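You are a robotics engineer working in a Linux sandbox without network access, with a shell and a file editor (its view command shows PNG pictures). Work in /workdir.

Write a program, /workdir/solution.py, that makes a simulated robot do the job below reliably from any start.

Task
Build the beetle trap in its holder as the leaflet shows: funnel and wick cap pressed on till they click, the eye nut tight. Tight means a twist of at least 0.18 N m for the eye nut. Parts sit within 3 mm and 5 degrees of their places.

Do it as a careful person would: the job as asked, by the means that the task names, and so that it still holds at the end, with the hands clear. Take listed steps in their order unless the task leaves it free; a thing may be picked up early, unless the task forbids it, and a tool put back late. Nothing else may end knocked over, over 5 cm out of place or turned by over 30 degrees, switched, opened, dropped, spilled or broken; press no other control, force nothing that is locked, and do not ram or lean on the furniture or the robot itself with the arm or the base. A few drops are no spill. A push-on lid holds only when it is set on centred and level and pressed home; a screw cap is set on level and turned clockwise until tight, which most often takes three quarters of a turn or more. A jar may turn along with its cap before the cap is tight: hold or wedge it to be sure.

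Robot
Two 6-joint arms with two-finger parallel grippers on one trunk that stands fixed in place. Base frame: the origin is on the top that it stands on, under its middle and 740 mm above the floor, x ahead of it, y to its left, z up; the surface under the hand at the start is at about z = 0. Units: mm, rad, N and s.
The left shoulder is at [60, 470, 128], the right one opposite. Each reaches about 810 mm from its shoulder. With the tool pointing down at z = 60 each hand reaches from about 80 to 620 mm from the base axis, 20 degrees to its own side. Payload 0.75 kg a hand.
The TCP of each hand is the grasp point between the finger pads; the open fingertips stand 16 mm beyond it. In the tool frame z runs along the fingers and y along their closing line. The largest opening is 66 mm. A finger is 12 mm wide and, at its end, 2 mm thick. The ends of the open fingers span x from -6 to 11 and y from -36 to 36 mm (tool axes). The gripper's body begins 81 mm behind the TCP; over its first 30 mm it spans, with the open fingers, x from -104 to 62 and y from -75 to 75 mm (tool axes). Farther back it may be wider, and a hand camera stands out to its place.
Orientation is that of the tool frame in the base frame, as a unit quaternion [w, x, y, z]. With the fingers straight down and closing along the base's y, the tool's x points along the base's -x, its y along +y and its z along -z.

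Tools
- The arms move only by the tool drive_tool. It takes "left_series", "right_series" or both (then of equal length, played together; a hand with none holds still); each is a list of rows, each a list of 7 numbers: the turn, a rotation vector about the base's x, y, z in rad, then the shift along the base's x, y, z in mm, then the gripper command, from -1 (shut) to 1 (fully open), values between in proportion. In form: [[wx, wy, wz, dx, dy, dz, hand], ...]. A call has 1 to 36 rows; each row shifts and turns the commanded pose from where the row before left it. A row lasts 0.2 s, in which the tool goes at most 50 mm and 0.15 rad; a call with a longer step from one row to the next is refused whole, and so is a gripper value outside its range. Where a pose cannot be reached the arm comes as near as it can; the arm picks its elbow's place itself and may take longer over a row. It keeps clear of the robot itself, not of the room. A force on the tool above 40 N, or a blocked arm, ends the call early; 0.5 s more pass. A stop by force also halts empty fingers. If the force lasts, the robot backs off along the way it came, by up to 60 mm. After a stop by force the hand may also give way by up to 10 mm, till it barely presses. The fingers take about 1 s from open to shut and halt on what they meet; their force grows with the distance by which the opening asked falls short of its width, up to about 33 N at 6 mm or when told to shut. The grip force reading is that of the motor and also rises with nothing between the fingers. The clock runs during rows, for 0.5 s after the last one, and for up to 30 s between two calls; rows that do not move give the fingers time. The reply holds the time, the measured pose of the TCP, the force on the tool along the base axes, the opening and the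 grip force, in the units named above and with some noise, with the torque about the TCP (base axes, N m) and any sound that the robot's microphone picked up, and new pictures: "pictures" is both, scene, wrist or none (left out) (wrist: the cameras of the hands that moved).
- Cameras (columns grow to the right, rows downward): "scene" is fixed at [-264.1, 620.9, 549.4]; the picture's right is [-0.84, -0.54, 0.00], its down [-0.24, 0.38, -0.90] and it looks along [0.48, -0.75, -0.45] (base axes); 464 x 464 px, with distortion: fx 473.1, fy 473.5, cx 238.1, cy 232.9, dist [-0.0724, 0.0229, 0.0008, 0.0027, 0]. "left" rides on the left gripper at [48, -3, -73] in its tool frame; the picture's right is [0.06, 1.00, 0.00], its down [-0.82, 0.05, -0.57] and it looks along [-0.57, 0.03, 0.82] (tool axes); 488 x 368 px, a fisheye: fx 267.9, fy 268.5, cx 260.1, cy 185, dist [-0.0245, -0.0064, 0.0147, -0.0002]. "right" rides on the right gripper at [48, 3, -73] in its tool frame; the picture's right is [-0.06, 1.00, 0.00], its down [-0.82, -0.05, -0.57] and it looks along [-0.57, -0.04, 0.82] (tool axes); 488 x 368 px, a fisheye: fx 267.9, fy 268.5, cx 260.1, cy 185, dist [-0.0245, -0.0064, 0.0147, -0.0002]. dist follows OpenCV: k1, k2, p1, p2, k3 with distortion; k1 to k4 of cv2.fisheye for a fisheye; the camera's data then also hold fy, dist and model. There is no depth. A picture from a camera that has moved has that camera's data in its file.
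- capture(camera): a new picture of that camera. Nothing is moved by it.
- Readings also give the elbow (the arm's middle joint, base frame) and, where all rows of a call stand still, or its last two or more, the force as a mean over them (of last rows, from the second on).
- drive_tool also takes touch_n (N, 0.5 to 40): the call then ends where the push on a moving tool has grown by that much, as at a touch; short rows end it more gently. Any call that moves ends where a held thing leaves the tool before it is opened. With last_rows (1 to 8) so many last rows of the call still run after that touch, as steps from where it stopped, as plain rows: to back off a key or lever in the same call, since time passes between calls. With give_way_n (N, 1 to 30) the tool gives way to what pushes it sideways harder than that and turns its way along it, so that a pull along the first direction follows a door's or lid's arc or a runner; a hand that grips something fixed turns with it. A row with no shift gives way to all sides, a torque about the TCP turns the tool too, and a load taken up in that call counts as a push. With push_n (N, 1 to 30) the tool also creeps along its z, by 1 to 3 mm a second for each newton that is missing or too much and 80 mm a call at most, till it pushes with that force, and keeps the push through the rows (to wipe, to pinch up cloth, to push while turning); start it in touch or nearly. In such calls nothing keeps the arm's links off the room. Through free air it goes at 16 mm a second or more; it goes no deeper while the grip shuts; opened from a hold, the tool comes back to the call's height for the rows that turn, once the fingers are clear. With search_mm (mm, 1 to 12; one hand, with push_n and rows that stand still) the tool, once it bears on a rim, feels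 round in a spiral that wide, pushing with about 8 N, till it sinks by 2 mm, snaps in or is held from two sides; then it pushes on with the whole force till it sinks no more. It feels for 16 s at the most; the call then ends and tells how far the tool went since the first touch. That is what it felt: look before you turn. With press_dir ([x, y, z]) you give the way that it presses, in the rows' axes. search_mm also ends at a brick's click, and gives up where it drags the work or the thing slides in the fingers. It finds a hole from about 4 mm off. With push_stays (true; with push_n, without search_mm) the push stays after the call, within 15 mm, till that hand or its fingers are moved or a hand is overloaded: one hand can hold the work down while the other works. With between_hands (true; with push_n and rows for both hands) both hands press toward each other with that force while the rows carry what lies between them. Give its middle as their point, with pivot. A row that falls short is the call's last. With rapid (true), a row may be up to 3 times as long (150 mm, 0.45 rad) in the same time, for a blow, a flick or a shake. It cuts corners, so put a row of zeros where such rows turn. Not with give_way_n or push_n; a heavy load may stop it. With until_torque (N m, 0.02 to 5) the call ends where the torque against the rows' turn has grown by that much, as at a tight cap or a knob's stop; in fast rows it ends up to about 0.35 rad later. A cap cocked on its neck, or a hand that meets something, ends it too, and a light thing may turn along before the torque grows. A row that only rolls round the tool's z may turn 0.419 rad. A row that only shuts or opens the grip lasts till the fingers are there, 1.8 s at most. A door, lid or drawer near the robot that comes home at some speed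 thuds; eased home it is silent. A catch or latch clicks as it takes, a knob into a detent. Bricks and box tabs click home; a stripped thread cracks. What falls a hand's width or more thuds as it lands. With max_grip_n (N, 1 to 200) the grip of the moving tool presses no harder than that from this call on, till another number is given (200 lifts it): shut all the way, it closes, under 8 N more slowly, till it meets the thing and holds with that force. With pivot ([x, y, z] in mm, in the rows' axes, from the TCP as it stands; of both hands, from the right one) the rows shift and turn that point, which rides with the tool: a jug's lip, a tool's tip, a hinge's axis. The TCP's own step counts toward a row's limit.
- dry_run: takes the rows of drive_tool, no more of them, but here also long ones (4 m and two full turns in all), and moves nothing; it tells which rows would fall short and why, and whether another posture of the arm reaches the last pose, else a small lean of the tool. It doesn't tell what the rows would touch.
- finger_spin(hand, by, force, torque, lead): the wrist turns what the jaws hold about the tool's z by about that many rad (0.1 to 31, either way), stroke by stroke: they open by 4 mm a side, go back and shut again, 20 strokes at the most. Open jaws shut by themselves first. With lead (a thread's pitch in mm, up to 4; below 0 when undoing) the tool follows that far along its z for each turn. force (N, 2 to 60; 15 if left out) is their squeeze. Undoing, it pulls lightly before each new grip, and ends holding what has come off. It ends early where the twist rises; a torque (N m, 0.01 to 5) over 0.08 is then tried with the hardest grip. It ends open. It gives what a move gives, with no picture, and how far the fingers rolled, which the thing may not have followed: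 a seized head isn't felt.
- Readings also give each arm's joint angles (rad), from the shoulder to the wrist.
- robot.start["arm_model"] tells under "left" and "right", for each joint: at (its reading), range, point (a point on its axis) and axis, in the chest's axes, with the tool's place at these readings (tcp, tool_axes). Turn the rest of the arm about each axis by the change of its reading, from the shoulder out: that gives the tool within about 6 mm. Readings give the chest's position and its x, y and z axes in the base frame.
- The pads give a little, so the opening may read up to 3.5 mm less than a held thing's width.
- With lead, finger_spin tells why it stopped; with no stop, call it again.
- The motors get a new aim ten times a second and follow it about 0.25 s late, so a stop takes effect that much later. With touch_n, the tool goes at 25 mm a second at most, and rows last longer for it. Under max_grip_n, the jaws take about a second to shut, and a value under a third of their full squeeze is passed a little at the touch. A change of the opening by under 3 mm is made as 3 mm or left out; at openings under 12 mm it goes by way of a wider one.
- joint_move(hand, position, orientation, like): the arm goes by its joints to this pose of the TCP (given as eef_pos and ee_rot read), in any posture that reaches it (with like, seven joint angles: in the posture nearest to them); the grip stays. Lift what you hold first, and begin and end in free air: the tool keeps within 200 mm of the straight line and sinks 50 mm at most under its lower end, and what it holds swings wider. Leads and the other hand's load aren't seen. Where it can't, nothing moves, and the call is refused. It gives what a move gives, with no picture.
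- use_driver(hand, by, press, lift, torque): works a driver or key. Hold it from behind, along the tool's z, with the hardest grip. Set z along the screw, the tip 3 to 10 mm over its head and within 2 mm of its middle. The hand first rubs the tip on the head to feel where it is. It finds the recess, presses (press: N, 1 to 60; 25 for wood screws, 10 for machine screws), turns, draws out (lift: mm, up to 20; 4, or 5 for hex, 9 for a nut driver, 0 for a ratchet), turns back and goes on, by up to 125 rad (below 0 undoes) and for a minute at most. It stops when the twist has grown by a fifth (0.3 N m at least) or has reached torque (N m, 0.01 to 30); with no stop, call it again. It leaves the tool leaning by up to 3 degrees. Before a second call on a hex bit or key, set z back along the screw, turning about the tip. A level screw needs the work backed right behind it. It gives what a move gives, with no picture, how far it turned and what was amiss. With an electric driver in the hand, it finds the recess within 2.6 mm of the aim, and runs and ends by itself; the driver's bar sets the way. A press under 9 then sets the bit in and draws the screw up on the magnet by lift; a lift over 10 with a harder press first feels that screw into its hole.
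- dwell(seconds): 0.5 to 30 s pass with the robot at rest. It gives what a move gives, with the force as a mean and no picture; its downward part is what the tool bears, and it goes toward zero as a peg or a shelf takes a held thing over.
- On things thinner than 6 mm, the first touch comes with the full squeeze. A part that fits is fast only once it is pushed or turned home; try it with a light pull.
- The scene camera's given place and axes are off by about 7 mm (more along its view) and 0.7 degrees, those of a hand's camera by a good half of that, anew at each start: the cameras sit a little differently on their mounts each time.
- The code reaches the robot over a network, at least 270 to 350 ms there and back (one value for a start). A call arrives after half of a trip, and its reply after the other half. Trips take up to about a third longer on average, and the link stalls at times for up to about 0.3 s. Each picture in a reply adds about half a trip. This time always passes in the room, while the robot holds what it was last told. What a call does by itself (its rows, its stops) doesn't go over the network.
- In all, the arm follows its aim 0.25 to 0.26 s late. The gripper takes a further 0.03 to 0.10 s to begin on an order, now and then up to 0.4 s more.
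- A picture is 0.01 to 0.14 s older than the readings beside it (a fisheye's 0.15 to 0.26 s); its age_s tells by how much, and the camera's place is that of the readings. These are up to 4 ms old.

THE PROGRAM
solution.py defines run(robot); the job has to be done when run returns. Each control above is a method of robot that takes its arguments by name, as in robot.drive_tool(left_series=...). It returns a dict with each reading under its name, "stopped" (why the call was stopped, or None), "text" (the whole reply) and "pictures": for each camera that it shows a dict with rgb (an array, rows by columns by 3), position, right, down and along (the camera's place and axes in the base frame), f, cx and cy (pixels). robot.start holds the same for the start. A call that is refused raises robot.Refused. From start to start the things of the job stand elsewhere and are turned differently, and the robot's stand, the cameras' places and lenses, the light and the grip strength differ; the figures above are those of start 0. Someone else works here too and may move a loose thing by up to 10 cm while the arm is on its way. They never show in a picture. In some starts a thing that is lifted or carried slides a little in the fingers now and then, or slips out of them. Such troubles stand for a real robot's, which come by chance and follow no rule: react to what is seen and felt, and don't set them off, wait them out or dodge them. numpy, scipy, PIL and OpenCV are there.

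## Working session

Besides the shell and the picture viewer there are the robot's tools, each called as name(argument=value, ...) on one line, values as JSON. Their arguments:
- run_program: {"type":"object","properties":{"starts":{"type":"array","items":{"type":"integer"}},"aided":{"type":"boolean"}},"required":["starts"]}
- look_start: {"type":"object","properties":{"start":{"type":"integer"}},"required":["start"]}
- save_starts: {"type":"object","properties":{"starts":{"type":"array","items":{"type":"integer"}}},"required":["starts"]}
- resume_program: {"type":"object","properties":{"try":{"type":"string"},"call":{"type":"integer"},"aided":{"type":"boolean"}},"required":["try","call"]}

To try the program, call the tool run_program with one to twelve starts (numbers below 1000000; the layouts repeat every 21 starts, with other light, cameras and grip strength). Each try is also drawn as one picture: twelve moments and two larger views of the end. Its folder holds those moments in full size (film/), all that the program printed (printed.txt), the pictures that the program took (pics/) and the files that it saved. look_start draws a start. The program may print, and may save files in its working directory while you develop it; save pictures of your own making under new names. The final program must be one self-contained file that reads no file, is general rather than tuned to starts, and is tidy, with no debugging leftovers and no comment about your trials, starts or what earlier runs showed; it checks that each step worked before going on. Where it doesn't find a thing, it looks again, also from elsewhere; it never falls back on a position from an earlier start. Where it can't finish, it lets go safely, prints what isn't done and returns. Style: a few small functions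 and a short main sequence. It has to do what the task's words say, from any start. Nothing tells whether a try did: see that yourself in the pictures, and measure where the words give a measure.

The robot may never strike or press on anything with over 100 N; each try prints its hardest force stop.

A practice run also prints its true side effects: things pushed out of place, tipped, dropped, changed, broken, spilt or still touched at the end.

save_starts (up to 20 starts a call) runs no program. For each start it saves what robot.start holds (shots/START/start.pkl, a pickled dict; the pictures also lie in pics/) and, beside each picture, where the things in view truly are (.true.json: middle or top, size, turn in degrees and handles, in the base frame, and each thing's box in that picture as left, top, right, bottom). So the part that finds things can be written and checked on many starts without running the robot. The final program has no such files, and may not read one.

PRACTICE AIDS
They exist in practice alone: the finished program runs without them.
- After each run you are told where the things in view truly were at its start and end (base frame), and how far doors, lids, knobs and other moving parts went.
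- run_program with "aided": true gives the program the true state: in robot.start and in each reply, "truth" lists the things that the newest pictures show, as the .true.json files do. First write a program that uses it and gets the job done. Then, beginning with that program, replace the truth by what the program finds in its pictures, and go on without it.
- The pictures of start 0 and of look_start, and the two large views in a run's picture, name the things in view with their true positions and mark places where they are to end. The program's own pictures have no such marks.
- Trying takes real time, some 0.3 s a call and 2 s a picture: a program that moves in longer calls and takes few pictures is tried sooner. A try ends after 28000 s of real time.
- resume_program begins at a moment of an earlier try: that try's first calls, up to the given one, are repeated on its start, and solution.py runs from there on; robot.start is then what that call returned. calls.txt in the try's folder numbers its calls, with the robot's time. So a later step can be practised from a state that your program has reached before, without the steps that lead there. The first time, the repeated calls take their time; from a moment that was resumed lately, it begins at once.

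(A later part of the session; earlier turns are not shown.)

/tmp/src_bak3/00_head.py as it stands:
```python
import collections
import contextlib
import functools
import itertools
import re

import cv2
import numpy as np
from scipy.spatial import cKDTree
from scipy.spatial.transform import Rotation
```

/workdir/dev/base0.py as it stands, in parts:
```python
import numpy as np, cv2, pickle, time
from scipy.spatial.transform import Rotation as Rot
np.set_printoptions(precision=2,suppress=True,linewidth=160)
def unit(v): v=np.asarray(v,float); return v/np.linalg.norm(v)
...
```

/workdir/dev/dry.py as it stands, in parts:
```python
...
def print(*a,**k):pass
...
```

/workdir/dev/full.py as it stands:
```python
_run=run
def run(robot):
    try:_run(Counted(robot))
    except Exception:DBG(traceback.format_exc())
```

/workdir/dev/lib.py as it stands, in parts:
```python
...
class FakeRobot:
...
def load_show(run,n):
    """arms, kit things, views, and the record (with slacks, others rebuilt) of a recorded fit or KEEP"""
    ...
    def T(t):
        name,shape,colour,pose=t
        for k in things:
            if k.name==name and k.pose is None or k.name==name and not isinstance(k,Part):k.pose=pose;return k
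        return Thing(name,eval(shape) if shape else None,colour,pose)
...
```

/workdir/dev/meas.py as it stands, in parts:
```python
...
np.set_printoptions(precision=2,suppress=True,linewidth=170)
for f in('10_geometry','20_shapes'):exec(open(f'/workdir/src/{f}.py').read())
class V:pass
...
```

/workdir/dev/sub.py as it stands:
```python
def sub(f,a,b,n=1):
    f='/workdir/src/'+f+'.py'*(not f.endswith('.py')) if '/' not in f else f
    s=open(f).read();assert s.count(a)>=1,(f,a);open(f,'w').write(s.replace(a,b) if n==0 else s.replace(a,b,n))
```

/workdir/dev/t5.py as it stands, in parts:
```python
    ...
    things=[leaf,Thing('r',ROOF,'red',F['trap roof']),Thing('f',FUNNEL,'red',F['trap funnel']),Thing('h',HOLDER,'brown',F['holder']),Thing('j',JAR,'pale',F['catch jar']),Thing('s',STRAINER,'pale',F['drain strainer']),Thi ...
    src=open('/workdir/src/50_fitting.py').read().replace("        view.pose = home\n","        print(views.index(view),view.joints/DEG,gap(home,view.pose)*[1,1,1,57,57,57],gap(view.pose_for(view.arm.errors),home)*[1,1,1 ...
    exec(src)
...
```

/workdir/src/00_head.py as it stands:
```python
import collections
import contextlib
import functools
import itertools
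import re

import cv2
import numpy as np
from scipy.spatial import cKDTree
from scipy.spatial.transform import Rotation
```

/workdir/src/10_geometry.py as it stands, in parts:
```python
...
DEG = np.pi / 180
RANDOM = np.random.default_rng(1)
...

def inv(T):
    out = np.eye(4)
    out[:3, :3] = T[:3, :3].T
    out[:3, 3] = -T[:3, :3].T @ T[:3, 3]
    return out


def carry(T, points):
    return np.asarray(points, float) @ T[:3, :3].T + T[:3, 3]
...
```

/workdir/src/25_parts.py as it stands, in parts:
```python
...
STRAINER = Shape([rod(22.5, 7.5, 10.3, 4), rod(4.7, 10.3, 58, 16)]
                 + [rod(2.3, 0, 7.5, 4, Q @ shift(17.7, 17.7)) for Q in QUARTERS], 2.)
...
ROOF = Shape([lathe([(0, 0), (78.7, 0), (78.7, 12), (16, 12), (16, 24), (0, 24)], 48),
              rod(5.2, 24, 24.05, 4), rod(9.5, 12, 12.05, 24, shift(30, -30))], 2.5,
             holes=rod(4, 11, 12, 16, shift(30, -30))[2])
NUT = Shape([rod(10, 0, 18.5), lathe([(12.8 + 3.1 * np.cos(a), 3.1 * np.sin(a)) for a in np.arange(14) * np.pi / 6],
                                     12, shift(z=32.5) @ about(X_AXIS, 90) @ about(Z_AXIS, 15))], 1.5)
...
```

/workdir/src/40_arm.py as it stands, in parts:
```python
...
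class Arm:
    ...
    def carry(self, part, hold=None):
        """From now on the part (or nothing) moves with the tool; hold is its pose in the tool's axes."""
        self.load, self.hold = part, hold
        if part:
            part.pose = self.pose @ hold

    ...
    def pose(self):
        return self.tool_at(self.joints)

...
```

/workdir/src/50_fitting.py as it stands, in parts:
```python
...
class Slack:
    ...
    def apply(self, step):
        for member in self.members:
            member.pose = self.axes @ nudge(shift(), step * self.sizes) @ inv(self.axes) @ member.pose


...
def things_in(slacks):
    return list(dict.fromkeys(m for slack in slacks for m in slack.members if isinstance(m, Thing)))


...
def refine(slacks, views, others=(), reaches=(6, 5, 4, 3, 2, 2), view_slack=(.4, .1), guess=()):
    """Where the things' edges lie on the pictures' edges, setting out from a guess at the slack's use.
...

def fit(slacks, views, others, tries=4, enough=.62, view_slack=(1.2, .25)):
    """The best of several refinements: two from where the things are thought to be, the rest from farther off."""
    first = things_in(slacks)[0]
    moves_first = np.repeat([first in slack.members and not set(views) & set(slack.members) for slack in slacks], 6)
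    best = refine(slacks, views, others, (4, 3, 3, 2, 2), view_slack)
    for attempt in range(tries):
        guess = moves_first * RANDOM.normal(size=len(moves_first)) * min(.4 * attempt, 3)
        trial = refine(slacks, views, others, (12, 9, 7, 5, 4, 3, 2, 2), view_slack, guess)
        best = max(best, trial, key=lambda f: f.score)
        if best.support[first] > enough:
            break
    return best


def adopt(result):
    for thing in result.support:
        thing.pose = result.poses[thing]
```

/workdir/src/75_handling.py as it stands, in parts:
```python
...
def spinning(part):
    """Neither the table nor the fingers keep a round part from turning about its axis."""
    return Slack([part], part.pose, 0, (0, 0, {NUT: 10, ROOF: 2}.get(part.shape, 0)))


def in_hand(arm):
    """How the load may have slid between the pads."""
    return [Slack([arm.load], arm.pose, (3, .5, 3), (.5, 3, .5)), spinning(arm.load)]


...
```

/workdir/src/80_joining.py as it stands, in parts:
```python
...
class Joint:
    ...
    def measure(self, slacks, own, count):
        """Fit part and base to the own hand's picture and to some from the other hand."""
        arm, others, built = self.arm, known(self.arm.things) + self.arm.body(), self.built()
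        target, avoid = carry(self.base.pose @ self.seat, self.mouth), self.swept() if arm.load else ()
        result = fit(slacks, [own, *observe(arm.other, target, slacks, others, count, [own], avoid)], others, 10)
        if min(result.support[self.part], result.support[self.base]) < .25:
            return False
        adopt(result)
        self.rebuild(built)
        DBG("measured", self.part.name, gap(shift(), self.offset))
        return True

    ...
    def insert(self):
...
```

```bash
cd /workdir && export OMP_NUM_THREADS=1 OPENBLAS_NUM_THREADS=1 && cat > /tmp/e6.py <<'E'
import sys;sys.path.insert(0,'dev')
from sub import sub
sub('10_geometry','''def inv(T):
    out = np.eye(4)
    out[:3, :3] = T[:3, :3].T
    out[:3, 3] = -T[:3, :3].T @ T[:3, 3]
    return out


''','')
sub('00_head','import numpy as np\n','import numpy as np\nfrom numpy.linalg import inv\n')
s=open('src/50_fitting.py').read();a=s.index('def fit(');b=s.index('def adopt')
open('src/50_fitting.py','w').write(s[:a]+'''def guesses(slacks, views, tries):
    """Ways for the first thing to be off, ever farther: at random, and step by step where it swings freely."""
    first = things_in(slacks)[0]
    sizes = np.concatenate([s.sizes * (first in s.members and not set(views) & set(s.members)) for s in slacks])
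    swings = np.eye(len(sizes))[(np.arange(len(sizes)) % 6 > 2) & (sizes > 5 * DEG)]
    for attempt in range(tries):
        guess = (sizes > 0) * RANDOM.normal(size=len(sizes)) * min(.4 * attempt, 3)
        yield guess
        yield from .3 * guess + np.r_[swings, -swings] * .8 * (attempt + 1)


def fit(slacks, views, others, tries=4, enough=.62, view_slack=(1.2, .25)):
    """The best of several refinements, the first of them from where the things are thought to be."""
    best = refine(slacks, views, others, (4, 3, 3, 2, 2), view_slack)
    for guess in guesses(slacks, views, tries):
        trial = refine(slacks, views, others, (12, 9, 7, 5, 4, 3, 2, 2), view_slack, guess)
        best = max(best, trial, key=lambda f: f.score)
        if best.support[things_in(slacks)[0]] > enough:
            break
    return best


'''+s[b:])
sub('75_handling','{NUT: 10, ROOF: 2}','{NUT: 10, STRAINER: 8, ROOF: 3}')
sub('75_handling','(3, .5, 3), (.5, 3, .5))','(3, .5, 3), (.5, 6, .5))')
sub('80_joining','others, 10)','others, 7)')
E
python /tmp/e6.py; cat > dev/k2.py <<'E'
"""recovery from made-up slides on recorded sights"""
exec(open('/workdir/dev/lib.py').read())
rng=np.random.default_rng(0);R=collections.defaultdict(list)
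for run in sys.argv[1:]:
  for f in sorted(glob.glob(f'runs/{run}/show_*_sight.jpg')):
    n=int(f.split('_')[-2]);arms,things,views,d=load_show(run,n);S=d['slacks'];part,base=things_in(S)[:2]
    if abs(np.linalg.det(base.pose)-1)>3e-3:continue
    S[0].sizes[4]=6*DEG;S[1]=spinning(part);want=inv(d['result'][base])@d['result'][part];home=part.pose
    hold=inv(d['result'][views[0]])@d['result'][part]
    for k in range(3):
        part.pose=views[0].pose@hold;u=np.r_[rng.normal()*1.2,0,rng.normal()*1.2,0,rng.uniform(-3.5,3.5),0]
        if k==0:part.pose=home
        else:S[0].apply(u)
        S[1]=spinning(part);t=time.time();r=fit(S,views,d['others'],7);got=inv(r.poses[base])@r.poses[part]
        pts=np.array([(0,0,0),(0,0,30)]) if part.round else part.shape.core
        e=np.linalg.norm(carry(got,pts)-carry(want,pts),axis=1).max()
        R[part.name[:3]].append((k,e,r.support[part],time.time()-t))
        if e>2.5:print(run,n,part.name,k,(u*[3,0,3,0,6,0])[::2].round()*(k>0),'err %.1f sup %.2f'%(e,r.support[part]),flush=True)
for p,v in R.items():v=np.array(v);print(p,len(v),'fail',(v[:,1]>2.5).sum(),'sup',np.percentile(v[v[:,1]<2.5,2],[0,50]),'cpu %.1f'%v[:,3].mean())
E
python dev/k2.py 037_start21 037_start22 037_start30 037_start24 & python dev/k2.py 037_start26 037_start27 037_start31 037_start23 > /tmp/o2; wait; cat /tmp/o2
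```

```text
037_start21 34 nut 1 [ 6. -2. 19.] err 15.0 sup 0.38
037_start22 27 roof 1 [ -1.  -4. -14.] err 2.9 sup 0.77
037_start22 30 nut 1 [-2. -7. 20.] err 10.1 sup 0.44
037_start30 9 funnel 2 [-2. -4.  3.] err 10.1 sup 0.65
037_start24 33 nut 0 [-0.  0.  0.] err 3.1 sup 0.40
jar 12 fail 0 sup [0.63 0.76] cpu 0.8
str 12 fail 0 sup [0.63 0.68] cpu 1.4
fun 12 fail 1 sup [0.62 0.65] cpu 1.4
fin 54 fail 0 sup [0.65 0.73] cpu 1.0
roo 12 fail 1 sup [0.64 0.77] cpu 2.3
nut 24 fail 3 sup [0.5  0.63] cpu 4.6
via 3 fail 0 sup [0.43 0.43] cpu 6.5
037_start27 23 fin 3 2 [ -9.   4. -15.] err 5.6 sup 0.69
037_start23 3 jar 1 [10.  4. -3.] err 4.5 sup 0.42
037_start23 3 jar 2 [-5. -4.  0.] err 2.6 sup 0.50
jar 12 fail 2 sup [0.75 0.79] cpu 1.2
str 12 fail 0 sup [0.56 0.61] cpu 5.1
fun 12 fail 0 sup [0.59 0.67] cpu 1.8
fin 48 fail 1 sup [0.64 0.73] cpu 1.3
roo 15 fail 0 sup [0.74 0.75] cpu 1.8
nut 18 fail 0 sup [0.44 0.6 ] cpu 6.6
via 6 fail 0 sup [0.39 0.45] cpu 6.3
cap 3 fail 0 sup [0.74 0.74] cpu 0.4
```

```bash
cd /workdir && wc -l src/*.py dev/h.py dev/full.py && cat src/00_head.py src/10_geometry.py src/40_arm.py
```

```text
    13 src/00_head.py
    90 src/10_geometry.py
   123 src/20_shapes.py
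    43 src/25_parts.py
    39 src/30_kinematics.py
   228 src/40_arm.py
   109 src/45_calibration.py
   166 src/50_fitting.py
    93 src/55_search.py
   180 src/60_planning.py
    84 src/65_kit.py
   140 src/70_finding.py
   265 src/75_handling.py
   228 src/80_joining.py
    72 src/82_nut.py
    98 src/90_main.py
   114 dev/h.py
     4 dev/full.py
  2089 total
import collections
import contextlib
import functools
import itertools
import re

import cv2
import numpy as np
from numpy.linalg import inv
from scipy.spatial import cKDTree
from scipy.spatial.transform import Rotation


# ---------------------------------------------------------------- geometry
# Poses are 4 x 4 matrices, lengths mm, angles rad unless a name says degrees.

X_AXIS, Y_AXIS, Z_AXIS = np.eye(3)
DEG = np.pi / 180
RANDOM = np.random.default_rng(1)


def unit(v):
    v = np.asarray(v, float)
    return v / (np.linalg.norm(v, axis=-1, keepdims=True) + 1e-12)


def ramp(value, none, full):
    return np.clip((value - none) / (full - none), 0, 1)


def shift(x=0., y=0., z=0.):
    T = np.eye(4)
    T[:3, 3] = x, y, z
    return T


def turn(rotvec):
    T = np.eye(4)
    T[:3, :3] = cv2.Rodrigues(np.array(rotvec, float))[0]
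    return T


def about(axis, degrees):
    return turn(axis * degrees * DEG)


def frame(x, z, origin):
    """The pose whose z axis is z and whose x axis is as near to x as can be."""
    z = unit(z)
    y = unit(np.cross(z, x))
    T = shift(*origin)
    T[:3, :3] = np.array([np.cross(y, z), y, z]).T
    return T


def carry(T, points):
    return np.asarray(points, float) @ T[:3, :3].T + T[:3, 3]


def nudge(T, step):
    """T shifted by step[:3] and turned about its own origin by step[3:], both in base axes."""
    out = turn(step[3:]) @ T
    out[:3, 3] = T[:3, 3] + step[:3]
    return out


def gap(A, B):
    """The step that nudges A to B."""
    return np.r_[B[:3, 3] - A[:3, 3], Rotation.from_matrix(B[:3, :3] @ A[:3, :3].T).as_rotvec()]


def apart(A, B):
    """Distance (mm) and angle (degrees) between two poses."""
    step = gap(A, B)
    return np.linalg.norm(step[:3]), np.linalg.norm(step[3:]) / DEG


def tilt_of(T):
    return np.arccos(np.clip(T[2, 2], -1, 1)) / DEG


class Lens:
    """A hand camera's fisheye."""

    def __init__(self, picture):
        self.f = np.array([picture["f"], picture["fy"]])
        self.c = np.array([picture["cx"], picture["cy"]])
        self.poly = np.r_[np.array(picture["dist"])[::-1], 1.]
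        self.size = picture["rgb"].shape[:2]
        self.blind = cv2.morphologyEx(np.uint8(picture["rgb"].max(2) < 3), cv2.MORPH_OPEN, np.ones((3, 3), np.uint8))

    def pixels(self, points):
        r = np.hypot(points[..., 0], points[..., 1]) + 1e-9
        a = np.minimum(np.arctan2(r, points[..., 2]), 1.5)
        return points[..., :2] * (a * np.polyval(self.poly, a * a) / r)[..., None] * self.f + self.c

    def rays(self, pixels):
        m = (np.asarray(pixels, float) - self.c) / self.f
        a = d = np.linalg.norm(m, axis=-1) + 1e-9
        for _ in range(5):
            a = d / np.polyval(self.poly, a * a)
        return np.concatenate([m * (np.sin(a) / d)[..., None], np.cos(a)[..., None]], -1)



# ---------------------------------------------------------------- an arm and its camera

# Likely errors of the readings: joints, camera shift and turn, base shift and tilt, link lengths.
ERROR_SIZES = np.r_[np.array([.7, .5, .5, 2, 2, 2]) * DEG, [4.] * 3, [.25 * DEG] * 3,
                    [2.] * 3, [.3 * DEG] * 2, [1.] * 3]
FRICTION = np.array([0, .007, .007, 0, .003, 0])
FRICTION_PER_MM, SAG_PER_MM = 2e-5, 4.2e-5
STIFFNESS = np.array([130, 275, 400, 38, 80, 10]) * 1e3
OPEN = 66.


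class Trouble(Exception):
    """A step did not go as it should."""


class Lost(Trouble):
    """A part is no longer where it was thought to be."""

    def __init__(self, part, how):
        super().__init__(f"the {part.name} {how}")
        part.last_pose, part.pose = part.pose, None


class Arm:
    """Its poses are true ones, as far as `errors` accounts for the faults of the readings."""

    def __init__(self, robot, side, things):
        self.robot, self.side, self.things, self.other = robot, side, things, None
        self.shoulder = np.array([60., 470. if side == "left" else -470., 128.])
        self.errors, self.heading, self.wood = np.zeros(len(ERROR_SIZES)), np.zeros(6), np.zeros(2)
        self.fingers, self.load, self.hold, self.held_width, self.clicked = 1., None, None, 0., False
        self.note(robot.start)
        self.goal, self.aim = self.joints, self.joints + self.lead(self.joints)
        picture = robot.start["pictures"][side]
        self.lens = Lens(picture)
        self.mount = inv(self.read) @ camera_pose(picture)

    def note(self, reply):
        self.read, self.width = read_pose(reply, self.side), reply[self.side + "_grip_width"]
        self.stop = reply.get("stopped") or "".join(re.findall("out of reach", reply["text"]))
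        self.clicked |= bool(re.search("heard:.*(snap|click)", reply["text"]))
        if self.load:
            self.load.pose = self.pose @ self.hold

    def carry(self, part, hold=None):
        """From now on the part (or nothing) moves with the tool; hold is its pose in the tool's axes."""
        self.load, self.hold = part, hold
        if part:
            part.pose = self.pose @ hold

    def tool_at(self, q, errors=None):
        e = self.errors if errors is None else errors
        upper, fore, _, tool = links(np.zeros(3), q + e[:6])
        tool[:3, 3] += upper[:3, 0] * e[17] + upper[:3, 2] * e[18] + fore[:3, 0] * e[19]
        return nudge(shift(*self.shoulder), np.r_[e[12:17], 0]) @ tool

    def camera_in_tool(self, errors=None):
        return nudge(self.mount, (self.errors if errors is None else errors)[6:12])

    def joints_at(self, pose):
        """The joint readings at which the tool truly has this pose."""
        q = joints_for(self.shoulder, pose) - self.errors[:6]
        plain = links(self.shoulder, q + self.errors[:6])[3]
        return joints_for(self.shoulder, plain @ inv(self.tool_at(q)) @ pose) - self.errors[:6]

    @property
    def joints(self):
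        return joints_for(self.shoulder, self.read)

    @property
    def pose(self):
        return self.tool_at(self.joints)

    def body(self, q=None):
        q = self.joints if q is None else q
        (upper, fore, *_), tool = links(self.shoulder, q + self.errors[:6]), self.tool_at(q)
        return [Thing("upper arm", UPPER_LINK, pose=upper), Thing("forearm", FORE_LINK, pose=fore),
                Thing("palm", PALM, pose=tool), *fingers_at(tool, self.width)]

    def lead(self, q):
        """How far beyond q the soft joints have to aim, against weight and friction."""
        reach = np.hypot(*links(np.zeros(3), q)[2][:2, 3])
        lead = self.heading * FRICTION
        lead[1] += reach * (self.heading[1] * FRICTION_PER_MM - SAG_PER_MM)
        return lead

    def rows_through(self, path, moving, afresh):
        rows, extra = [], self.aim - self.goal - self.lead(self.goal)
        for q in path:
            self.heading = np.clip(self.heading + moving * (q - self.goal) / .003, -1, 1)
            extra *= np.exp(-afresh * effort(self.goal, q) / 150)
            self.goal, before, self.aim = q, self.aim, q + self.lead(q) + extra
            step = gap(links(self.shoulder, before)[3], links(self.shoulder, self.aim)[3])
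            parts = int(max(np.linalg.norm(step[:3]) / 48, np.linalg.norm(step[3:]) / .145)) + 1
            rows += [np.roll(step / parts, 3)] * parts
        return rows

    def play(self, path, rest=1, moving=True, afresh=False, **options):
        """Drive through the joint angles of the path, a row for each; tells if it got to the end.

        afresh lets the corrections that earlier moves have added to the aim fade on the way.
        """
        rows = self.rows_through(path, moving, afresh) + [np.zeros(6)] * rest
        for k in range(0, len(rows), 36):
            series = [[*map(float, row), self.fingers] for row in rows[k:k + 36]]
            self.note(self.robot.drive_tool(**{self.side + "_series": series}, **options))
            if self.stop:
                self.goal = self.aim = self.joints
                break
        if self.load and self.fingers == -1 and (self.width < .6 or "left the tool" in self.stop):
            part = self.load
            self.carry(None)
            raise Lost(part, "slipped out of the hand")
        return not self.stop

    def line(self, start, end, stride=20.):
        """Joint angles along a straight line, slower at both ends."""
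        step = gap(start, end)
        count = int(1.5 * max(np.linalg.norm(step[:3]), 300 * np.linalg.norm(step[3:])) / stride) + 1
        shares = (1 - np.cos(np.linspace(0, np.pi, count + 1)[1:])) / 2
        return [self.joints_at(nudge(start, step * s)) for s in shares]

    def glide(self, pose, stride=12., **options):
        """Go straight on from where the tool was last sent, even if something has held it back."""
        return self.play(self.line(self.tool_at(self.goal), pose, stride), **options)

    def move(self, pose, stride=12., **options):
        """Go straight on through free air, making up for what the last move fell short."""
        self.goal = self.joints
        return self.glide(pose, stride, **options)

    def push(self, pose, force, point):
        """Aim beyond the pose by as much as the joints give under this force at this point."""
        q, local = self.joints_at(pose), carry(inv(pose), point)
        levers = [(carry(self.tool_at(q + d), local) - carry(self.tool_at(q), local)) * 1e4 for d in np.eye(6) * 1e-4]
        return self.play(np.linspace(self.goal, q + levers @ force / STIFFNESS, 7)[1:], rest=3)

    def relax(self):
        """Take back what the aim lies beyond the place where the tool is held up."""
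        self.play(np.linspace(self.goal, self.joints, 4)[1:], moving=False)

    def set_fingers(self, width, **options):
        self.fingers = float(np.clip(2 * width / OPEN - 1, -1, 1))
        self.play([], rest=8, **options)

    def look(self):
        return View(self, self.robot.capture(camera=self.side)["pictures"][self.side], self.other.body())


def swing(start, end, stride=30.):
    """Joint angles on the straight way between two postures."""
    count = int(max(effort(start, end) / stride, abs(end - start).max() / .11)) + 1
    return [start + (end - start) * k / count for k in range(1, count + 1)]


def effort(start, end):
    """About how far the hand travels between two postures."""
    return np.linalg.norm((end - start) * [500, 500, 400, 180, 220, 140])


def fingers_at(tool, width):
    return [Thing("finger", shape, pose=tool @ shift(y=way * width / 2)) for shape, way in zip(FINGERS, (1, -1))]


@functools.lru_cache(32)
def finger_mask(arm, width):
    mask = np.zeros(arm.lens.size, np.uint8)
    for finger in fingers_at(inv(arm.camera_in_tool()), width):
        uv = arm.lens.pixels(carry(finger.pose, finger.shape.points))
        for low, high in itertools.pairwise(level[4] for level in FINGER_LEVELS):
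            band = abs(finger.shape.points[:, 2] - (low + high) / 2) < (high - low) / 2 + .1
            cv2.fillConvexPoly(mask, cv2.convexHull(uv[band].astype(np.int32)), 1)
    return cv2.dilate(mask | arm.lens.blind, np.ones((9, 9), np.uint8)) > 0


class Viewpoint:
    """Where a hand's camera is at these joint angles, and what of its picture is free."""

    def __init__(self, arm, joints, width, hands=()):
        self.arm, self.lens, self.joints, self.hands = arm, arm.lens, joints, hands
        self.pose = self.pose_for(arm.errors)
        self.masked = finger_mask(arm, round(width))

    def pose_for(self, errors):
        return self.arm.tool_at(self.joints, errors) @ self.arm.camera_in_tool(errors)

    def pixels(self, points):
        return self.lens.pixels(carry(inv(self.pose), points))

    def shows(self, uv):
        height, width = self.masked.shape
        x, y = np.clip(uv[..., 0], 0, width - 1).astype(int), np.clip(uv[..., 1], 0, height - 1).astype(int)
        return (x > 3) & (y > 3) & (x < width - 4) & (y < height - 4) & ~self.masked[y, x]


class View(Viewpoint):
    """A picture from a hand's camera."""

    def __init__(self, arm, picture, hands=()):
        super().__init__(arm, joints_for(arm.shoulder, camera_pose(picture) @ inv(arm.mount)), arm.width, hands)
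        self.rgb = picture["rgb"]

    def smoothed(self):
        return cv2.GaussianBlur(self.rgb.astype(np.float32), (0, 0), .6)

    def light_and_chroma(self):
        log = np.log(self.smoothed() + 8)
        return log[..., 1], log[..., [0, 2]] - log[..., 1:2]

    @functools.lru_cache(8)
    def tones(self):
        return np.sqrt(self.smoothed() + 10)

    @functools.lru_cache(12)
    def likeness(self, colour):
        """How much each pixel looks like the colour, judged against the wood."""
        light, chroma = self.light_and_chroma()
        r, b = np.moveaxis(chroma - self.arm.wood, 2, 0).astype(np.float32)
        if colour == "amber":
            return ramp(-b, .1, .28) * ramp(r + b, .2, .05)
        if colour == "pale":
            lit = ramp(light - np.median(light[~self.masked][::7]), -1.2, -.8)
            glare = ramp(-r, .1, .16) * ramp(b, .25, .17)
            return ramp(b - r, .13, .27) * ramp(r, .1, 0) * lit * (1 - glare)
        red = ramp(r + 1.5 * b, .42, .62) * ramp(r, .1, .3)
        return red if colour == "red" else ramp(r + b, .08, .2) * ramp(r, .08, .18) * (1 - red)
```

```bash
cd /workdir && cat src/60_planning.py src/65_kit.py
```

```text
# ---------------------------------------------------------------- reach and clearance

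LONGEST = 596.
DOWN = about(Y_AXIS, 180)
PARKED = np.array([0, -40, 115, 0, 95, 0]) * DEG


class NoWay(Trouble):
    """No free way was found, and nothing has moved."""


def ease(arm, q):
    """How far (mm, roughly) a posture is from the arm's limits; below zero it is beyond them."""
    span = np.linalg.norm(links(np.zeros(3), q)[2][:3, 3])
    return min(LONGEST - span, 150 * (q - LOWEST).min(), 150 * (HIGHEST - q).min(), 150 * (2.2 - abs(q[3])))


@functools.lru_cache(64)
def hand_points(width):
    """Points on the hand, each with the room that it wants beyond the fingers' own."""
    fingers = [carry(finger.pose, finger.shape.cloud) for finger in fingers_at(np.eye(4), width)]
    points = np.concatenate([PALM.cloud, *fingers])
    return points, 5 * ramp(points[:, 2], -20, -100)


def off_foot(q, width):
    """The robot keeps the hand some 10 mm from a column round the arm's foot; this is the room that is left."""
    hand = hand_points(round(width))[0]
    x, y, z = carry(links((0, 0, 128), q)[3], hand[hand[:, 0] > -45]).T
    return min(np.hypot(np.maximum(np.hypot(x, y) - radius, 0), np.maximum(z - top, 0)).min() / 2 - 2.5
               for radius, top in ((105, 76), (70, 170)))


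class Space:
    """What an arm has to keep clear of. A lost part may stand anywhere, so the hand does not sink to its height."""

    def __init__(self, arm, without=(), alone=False, extra=()):
        lowest = carry(arm.pose, hand_points(round(arm.width))[0])[:, 2].min() - 20
        self.arm, self.floor = arm, max([0.] + [min(lowest, np.ptp(t.shape.points[:, 2])) for t in arm.things if t.lost])
        things = [t for t in arm.things if t.pose is not None and t not in without and t is not arm.load]
        things += [*extra, *([] if alone else arm.other.body())]
        self.tree = cKDTree(np.concatenate([carry(t.pose, t.shape.cloud) for t in things]))

    def around(self, points, spare=0.):
        distance = self.tree.query(points, distance_upper_bound=32)[0]
        return min(20., (np.minimum(distance, points[:, 2] + 2 - self.floor) - spare).min())

    def clearance(self, q, width, load=None):
        """The least room (mm, 20 at most) around the arm, its hand and the points of its load."""
        upper, fore = links(self.arm.shoulder, q + self.arm.errors[:6])[:2]
        tool, (hand, spare) = self.arm.tool_at(q), hand_points(round(width))
        hand, palm = carry(tool, hand), carry(inv(fore) @ tool, PALM.cloud[PALM.cloud[:, 2] > -141])
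        rooms = [self.around(hand, spare), off_foot(q, width),
                 self.around(np.r_[carry(upper, UPPER_LINK.cloud), carry(fore, FORE_LINK.cloud)], 10.),
                 np.linalg.norm(palm - np.clip(palm * X_AXIS, 0, 260), axis=1).min() - 30]
        return min(rooms + ([] if load is None else [self.around(carry(tool, load))]))

    def room(self, stops):
        """The least of ease and clearance over several poses of the tool, each with its opening."""
        postures = [self.arm.joints_at(pose) for pose, _ in stops]
        room = min(ease(self.arm, q) + 3 for q in postures)
        if any(effort(a, b) > 600 for a, b in itertools.pairwise(postures)):
            return -1.
        for q, (_, width) in zip(postures, stops):
            if room > 0:
                room = min(room, self.clearance(q, width))
        return room


def random_via(arm, start, end, scatter):
    """A posture somewhere between two others; every other one keeps the hand as tilted as it is at either end."""
    via = start + (end - start) * RANDOM.uniform() + [0, -.15, -.05, 0, 0, 0] + RANDOM.normal(size=6) * scatter
    if RANDOM.uniform() < .5:
        return via
    tool = arm.tool_at((start, end)[RANDOM.integers(2)]) @ shift(z=-RANDOM.uniform(0, 100))
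    towards = (arm.tool_at(via) - tool)[:3, 3] * RANDOM.uniform()
    return arm.joints_at(nudge(tool, np.r_[towards, 0, 0, RANDOM.normal() * 2 * scatter]))


def find_way(arm, end):
    """Postures that lead to the end, clear of everything; the open vial is not tipped on the way."""
    space, start, width = Space(arm), arm.joints, max(arm.width, (arm.fingers + 1) * OPEN / 2)
    load = arm.load and carry(arm.hold, arm.load.shape.cloud[::2])
    ends = [(q, space.clearance(q, width, load)) for q in (start, end)]

    def tipped(q):
        return tilt_of(arm.tool_at(q) @ arm.hold) if arm.load and arm.load.shape is VIAL else 0

    def passable(a, b, room):
        postures, steepest = swing(a, b, 18.), max(tipped(start), tipped(end)) + 30
        return all(tipped(q) < steepest
                   and space.clearance(q, width, load) >= min(room, *(c - 1.5 + .06 * effort(q, e) for e, c in ends))
                   for q in RANDOM.permutation(postures))

    if passable(start, end, 16):
        return [end]
    trees = [[start]], [[end]]
    for attempt in range(900):
        via, room = random_via(arm, start, end, min(.1 + attempt / 150, .7)), 16 - attempt / 180
        if ease(arm, via) < 0 or space.clearance(via, width, load) < room + 2:
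            continue
        reached = []
        for tree in trees:
            nearest = sorted(tree, key=lambda way: effort(way[0], way[-1]) + 1.5 * effort(way[-1], via))[:2]
            reached.append(next((way + [via] for way in nearest if passable(way[-1], via, room)), None))
            tree += [reached[-1]] if reached[-1] else []
        if all(reached):
            return reached[0][1:] + reached[1][-2::-1]
    raise NoWay(f"the {arm.side} arm finds no free way")


def travel(arm, end):
    arm.goal = arm.joints
    stops = [arm.joints, *find_way(arm, end)]
    path = [q for a, b in itertools.pairwise(stops) for q in swing(a, b, 22. if arm.load else 32.) + [b]]
    if not arm.play(path, afresh=True):
        raise Trouble(f"the {arm.side} arm was stopped on its way")


def park(arm):
    if effort(arm.joints, PARKED) > 60:
        try:
            travel(arm, PARKED)
        except NoWay:
            travel(arm.other, PARKED)
            travel(arm, PARKED)


# ---------------------------------------------------------------- choosing where to look from

def viewpoints(arm, target, distances, avoid=(), rises=(5, 25, 45, 70)):
    """Places around the target from which the arm can look at it, with the fingers open."""
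    space, camera = Space(arm, extra=avoid), shift(*-arm.camera_in_tool()[:3, 3])
    hands, now = arm.other.body(), arm.joints
    for rise, distance in itertools.product(rises, distances):
        for heading in np.arange(RANDOM.uniform(0, 15), 360, 15 / np.cos(rise * DEG)):
            way = carry(about(Z_AXIS, heading) @ about(Y_AXIS, -rise), X_AXIS)
            tools = [frame(Z_AXIS, -way, target + way * distance) @ about(Z_AXIS, roll) @ about(Y_AXIS, 20) @ camera
                     for roll in range(0, 360, 45)]
            postures = [q for q in (joints_for(arm.shoulder, tool) - arm.errors[:6] for tool in tools)
                        if ease(arm, q) > 12]
            postures = sorted(postures, key=lambda q: effort(now, q) + 150 * abs(q[3]))[:4]
            q = next((q for q in postures if space.clearance(q, OPEN) > 16), None)
            if q is not None:
                yield Viewpoint(arm, q, OPEN, hands)


def worth(view, slacks, others):
    """How much the view would tell about each way to be off: its information matrix."""
    unsure = slacks + [Slack([view], view.pose, 1.2, .25)]
    total = np.eye(6 * len(unsure)) + sum(J.T * share * .1 @ J for *_, share, J in edges_of(view, unsure, others))
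    return np.linalg.inv(np.linalg.inv(total)[:-6, :-6]) - np.eye(6 * len(slacks))


def observe(arm, target, slacks, others, count, taken=(), avoid=(), distances=(130, 190)):
    """Pictures from where they best tell how the first thing with slack lies to the second, or to the table."""
    part, base = (things_in(slacks) + [None])[:2]
    points = np.repeat(carry(part.pose, part.shape.core), 3, 0)
    directions = np.tile(np.eye(3), (len(part.shape.core), 1))
    G = np.hstack([((part in s.members) - (base in s.members)) * s.slopes(points, directions) for s in slacks])
    told = np.eye(6 * len(slacks)) + sum(worth(view, slacks, others) for view in taken)
    offers = {place: worth(place, slacks, others) for place in viewpoints(arm, target, distances, avoid)}
    views = []
    while offers and len(views) < count:
        now = arm.joints
        place = min(offers, key=lambda p: np.log(np.trace(np.linalg.solve(told + offers[p], G.T @ G)))
                    + effort(now, p.joints) / 3000 + sum(200 / (50 + effort(v.joints, p.joints)) / 4 for v in views))
        offer = offers.pop(place)
        with contextlib.suppress(NoWay):
            views.append(look_from(arm, place.joints))
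            told += offer
    return views


def look_from(arm, posture):
    arm.fingers = 1.
    travel(arm, posture)
    return arm.look()


# ---------------------------------------------------------------- the kit

Grip = collections.namedtuple("Grip", "pose width cost")


def pinches(point, width, yaws, leans, depth=4., cost=0.):
    """Grips in a part's axes: the pads meet at the point, and the hand leans by so many degrees."""
    return [Grip(shift(*point) @ about(Z_AXIS, yaw) @ DOWN @ about(Y_AXIS, lean) @ shift(-3, 0, -depth), width, cost)
            for yaw in yaws for lean in leans]


def opening(grip):
    return min(OPEN, grip.width + 13)


def reachable(shape, grips):
    """Those of the grips that the open hand gets to without touching the shape."""
    tree = cKDTree(shape.cloud)
    return [grip for grip in grips if all(
        tree.query(carry(grip.pose @ shift(z=back), hand_points(opening(grip))[0]), distance_upper_bound=3)[0].min() > 2
        for back in (0, -15, -30))]


class Part(Thing):
    """rests: how it usually lies about; falls: how else it may land; stands: how it may be set down."""

    def __init__(self, name, shape, colour, sure, grips, rests, falls=(), stands=None, squeeze=200, spare_grips=()):
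        super().__init__(name, shape, colour, sure=sure)
        self.grips, self.spare_grips, self.squeeze = reachable(shape, grips), spare_grips, squeeze
        self.rests, self.falls = ([resting(shape, *lie) for lie in lies] for lies in (rests, falls))
        self.stands = self.rests[:1] if stands is None else [resting(shape, *lie) for lie in stands]
        self.round = shape in (VIAL, CAP, NUT, ROOF)


def make_fin(name, slot):
    grips = [grip for x, z in ((-18, 112), (2, 112), (23, 112), (18, 88), (-15, 70), (2, 62), (18, 52))
             for grip in pinches((x, 0, z), 3., (0, 180), range(-95, 96, 10), 0.)]
    by_edges = [Grip(frame(way * Z_AXIS, side * Y_AXIS, (-4.75, 0, 21)) @ shift(-3, 0, -14), 56.5, 5.)
                for way in (1, -1) for side in (1, -1)]
    spares = [grip for x, z, lean in ((-16, 20, 180), (14, 60, 95), (-14, 60, -95), (0, 108, 0))
              for grip in pinches((x, 0, z), 3., (0,), (lean,), 0.) + pinches((x, 0, z), 3., (180,), (-lean,), 0.)]
    fin = Part(name, FIN, "red", .42, grips + by_edges, [], [(90,), (-90,)], [], spare_grips=spares)
    fin.slot = slot
    return fin


def make_nut():
    grips = (pinches((0, 0, 9.5), 20., (0, 180), range(-20, 21, 5), 9.)
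             + pinches((0, 0, 9.5), 20., (90, 270), [*range(-130, -39, 5), *range(40, 131, 5)], 9.)
             + pinches((0, 0, 9.5), 20., (70, 110, 250, 290), [*range(-120, -39, 10), *range(40, 121, 10)], 11., 3.))
    by_eye = [grip for x in (-12.8, 12.8) for grip in pinches((x, 0, 32.5), 6.2, (90, 270), (-76, 76), 11.5, 6.)]
    return Part("nut", NUT, "pale", .52, grips + by_eye, [(104,), (0,)])


def make_parts():
    square, round_, upright = range(0, 360, 90), range(0, 360, 30), [(0,)]
    return [
        Part("roof", ROOF, "red", .42, pinches((0, 0, 20), 32., range(0, 360, 20), range(-30, 31, 10), 11.), upright),
        *[make_fin(f"fin {k}", slot) for k, slot in enumerate(SLOTS, 1)],
        Part("funnel", FUNNEL, "red", .42, pinches((0, 0, 125), 20.6, square, range(-90, 91, 15), 0.),
             [(0,), (54,)], [(117, 0), (117, 30), (117, 60)]),
        Part("jar", JAR, "pale", .42, pinches((0, 0, 58), 54., square, range(-60, 61, 15))
             + pinches((0, 0, 38), 54., square, (-135, 135), cost=3.), upright, [(90,), (180,)], [(0,), (90,)], 20),
        Part("strainer", STRAINER, "pale", .43, pinches((0, 0, 53), 9.4, round_, range(-40, 41, 10), 10.)
             + pinches((0, 0, 47), 9.4, round_, (-75, -60, 60, 75), 12., 1.), upright, [(110,)]),
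        Part("cap", CAP, "pale", .58, pinches((0, 0, 8.5), 22., round_, range(-30, 31, 10), 11.)
             + pinches((0, 0, 8), 22., round_, (-130, -50, 50, 130), 11., 1.), upright, [(90,), (157,)], [(0,), (90,)]),
        make_nut(),
        Part("vial", VIAL, "amber", .3, pinches((0, 0, 46), 26., round_, range(-60, 61, 15), 12.5), upright, [(83,)])]


def fixtures():
    return [Thing("mast foot", MAST_FOOT, pose=shift()), Thing("mast", MAST, pose=shift()),
            Thing("left foot", ARM_FOOT, pose=shift(60, 470)), Thing("right foot", ARM_FOOT, pose=shift(60, -470))]


def named(things, name):
    return next(thing for thing in things if thing.name == name)


def known(things, but=None):
    return [thing for thing in things if thing.pose is not None and thing is not but]
```

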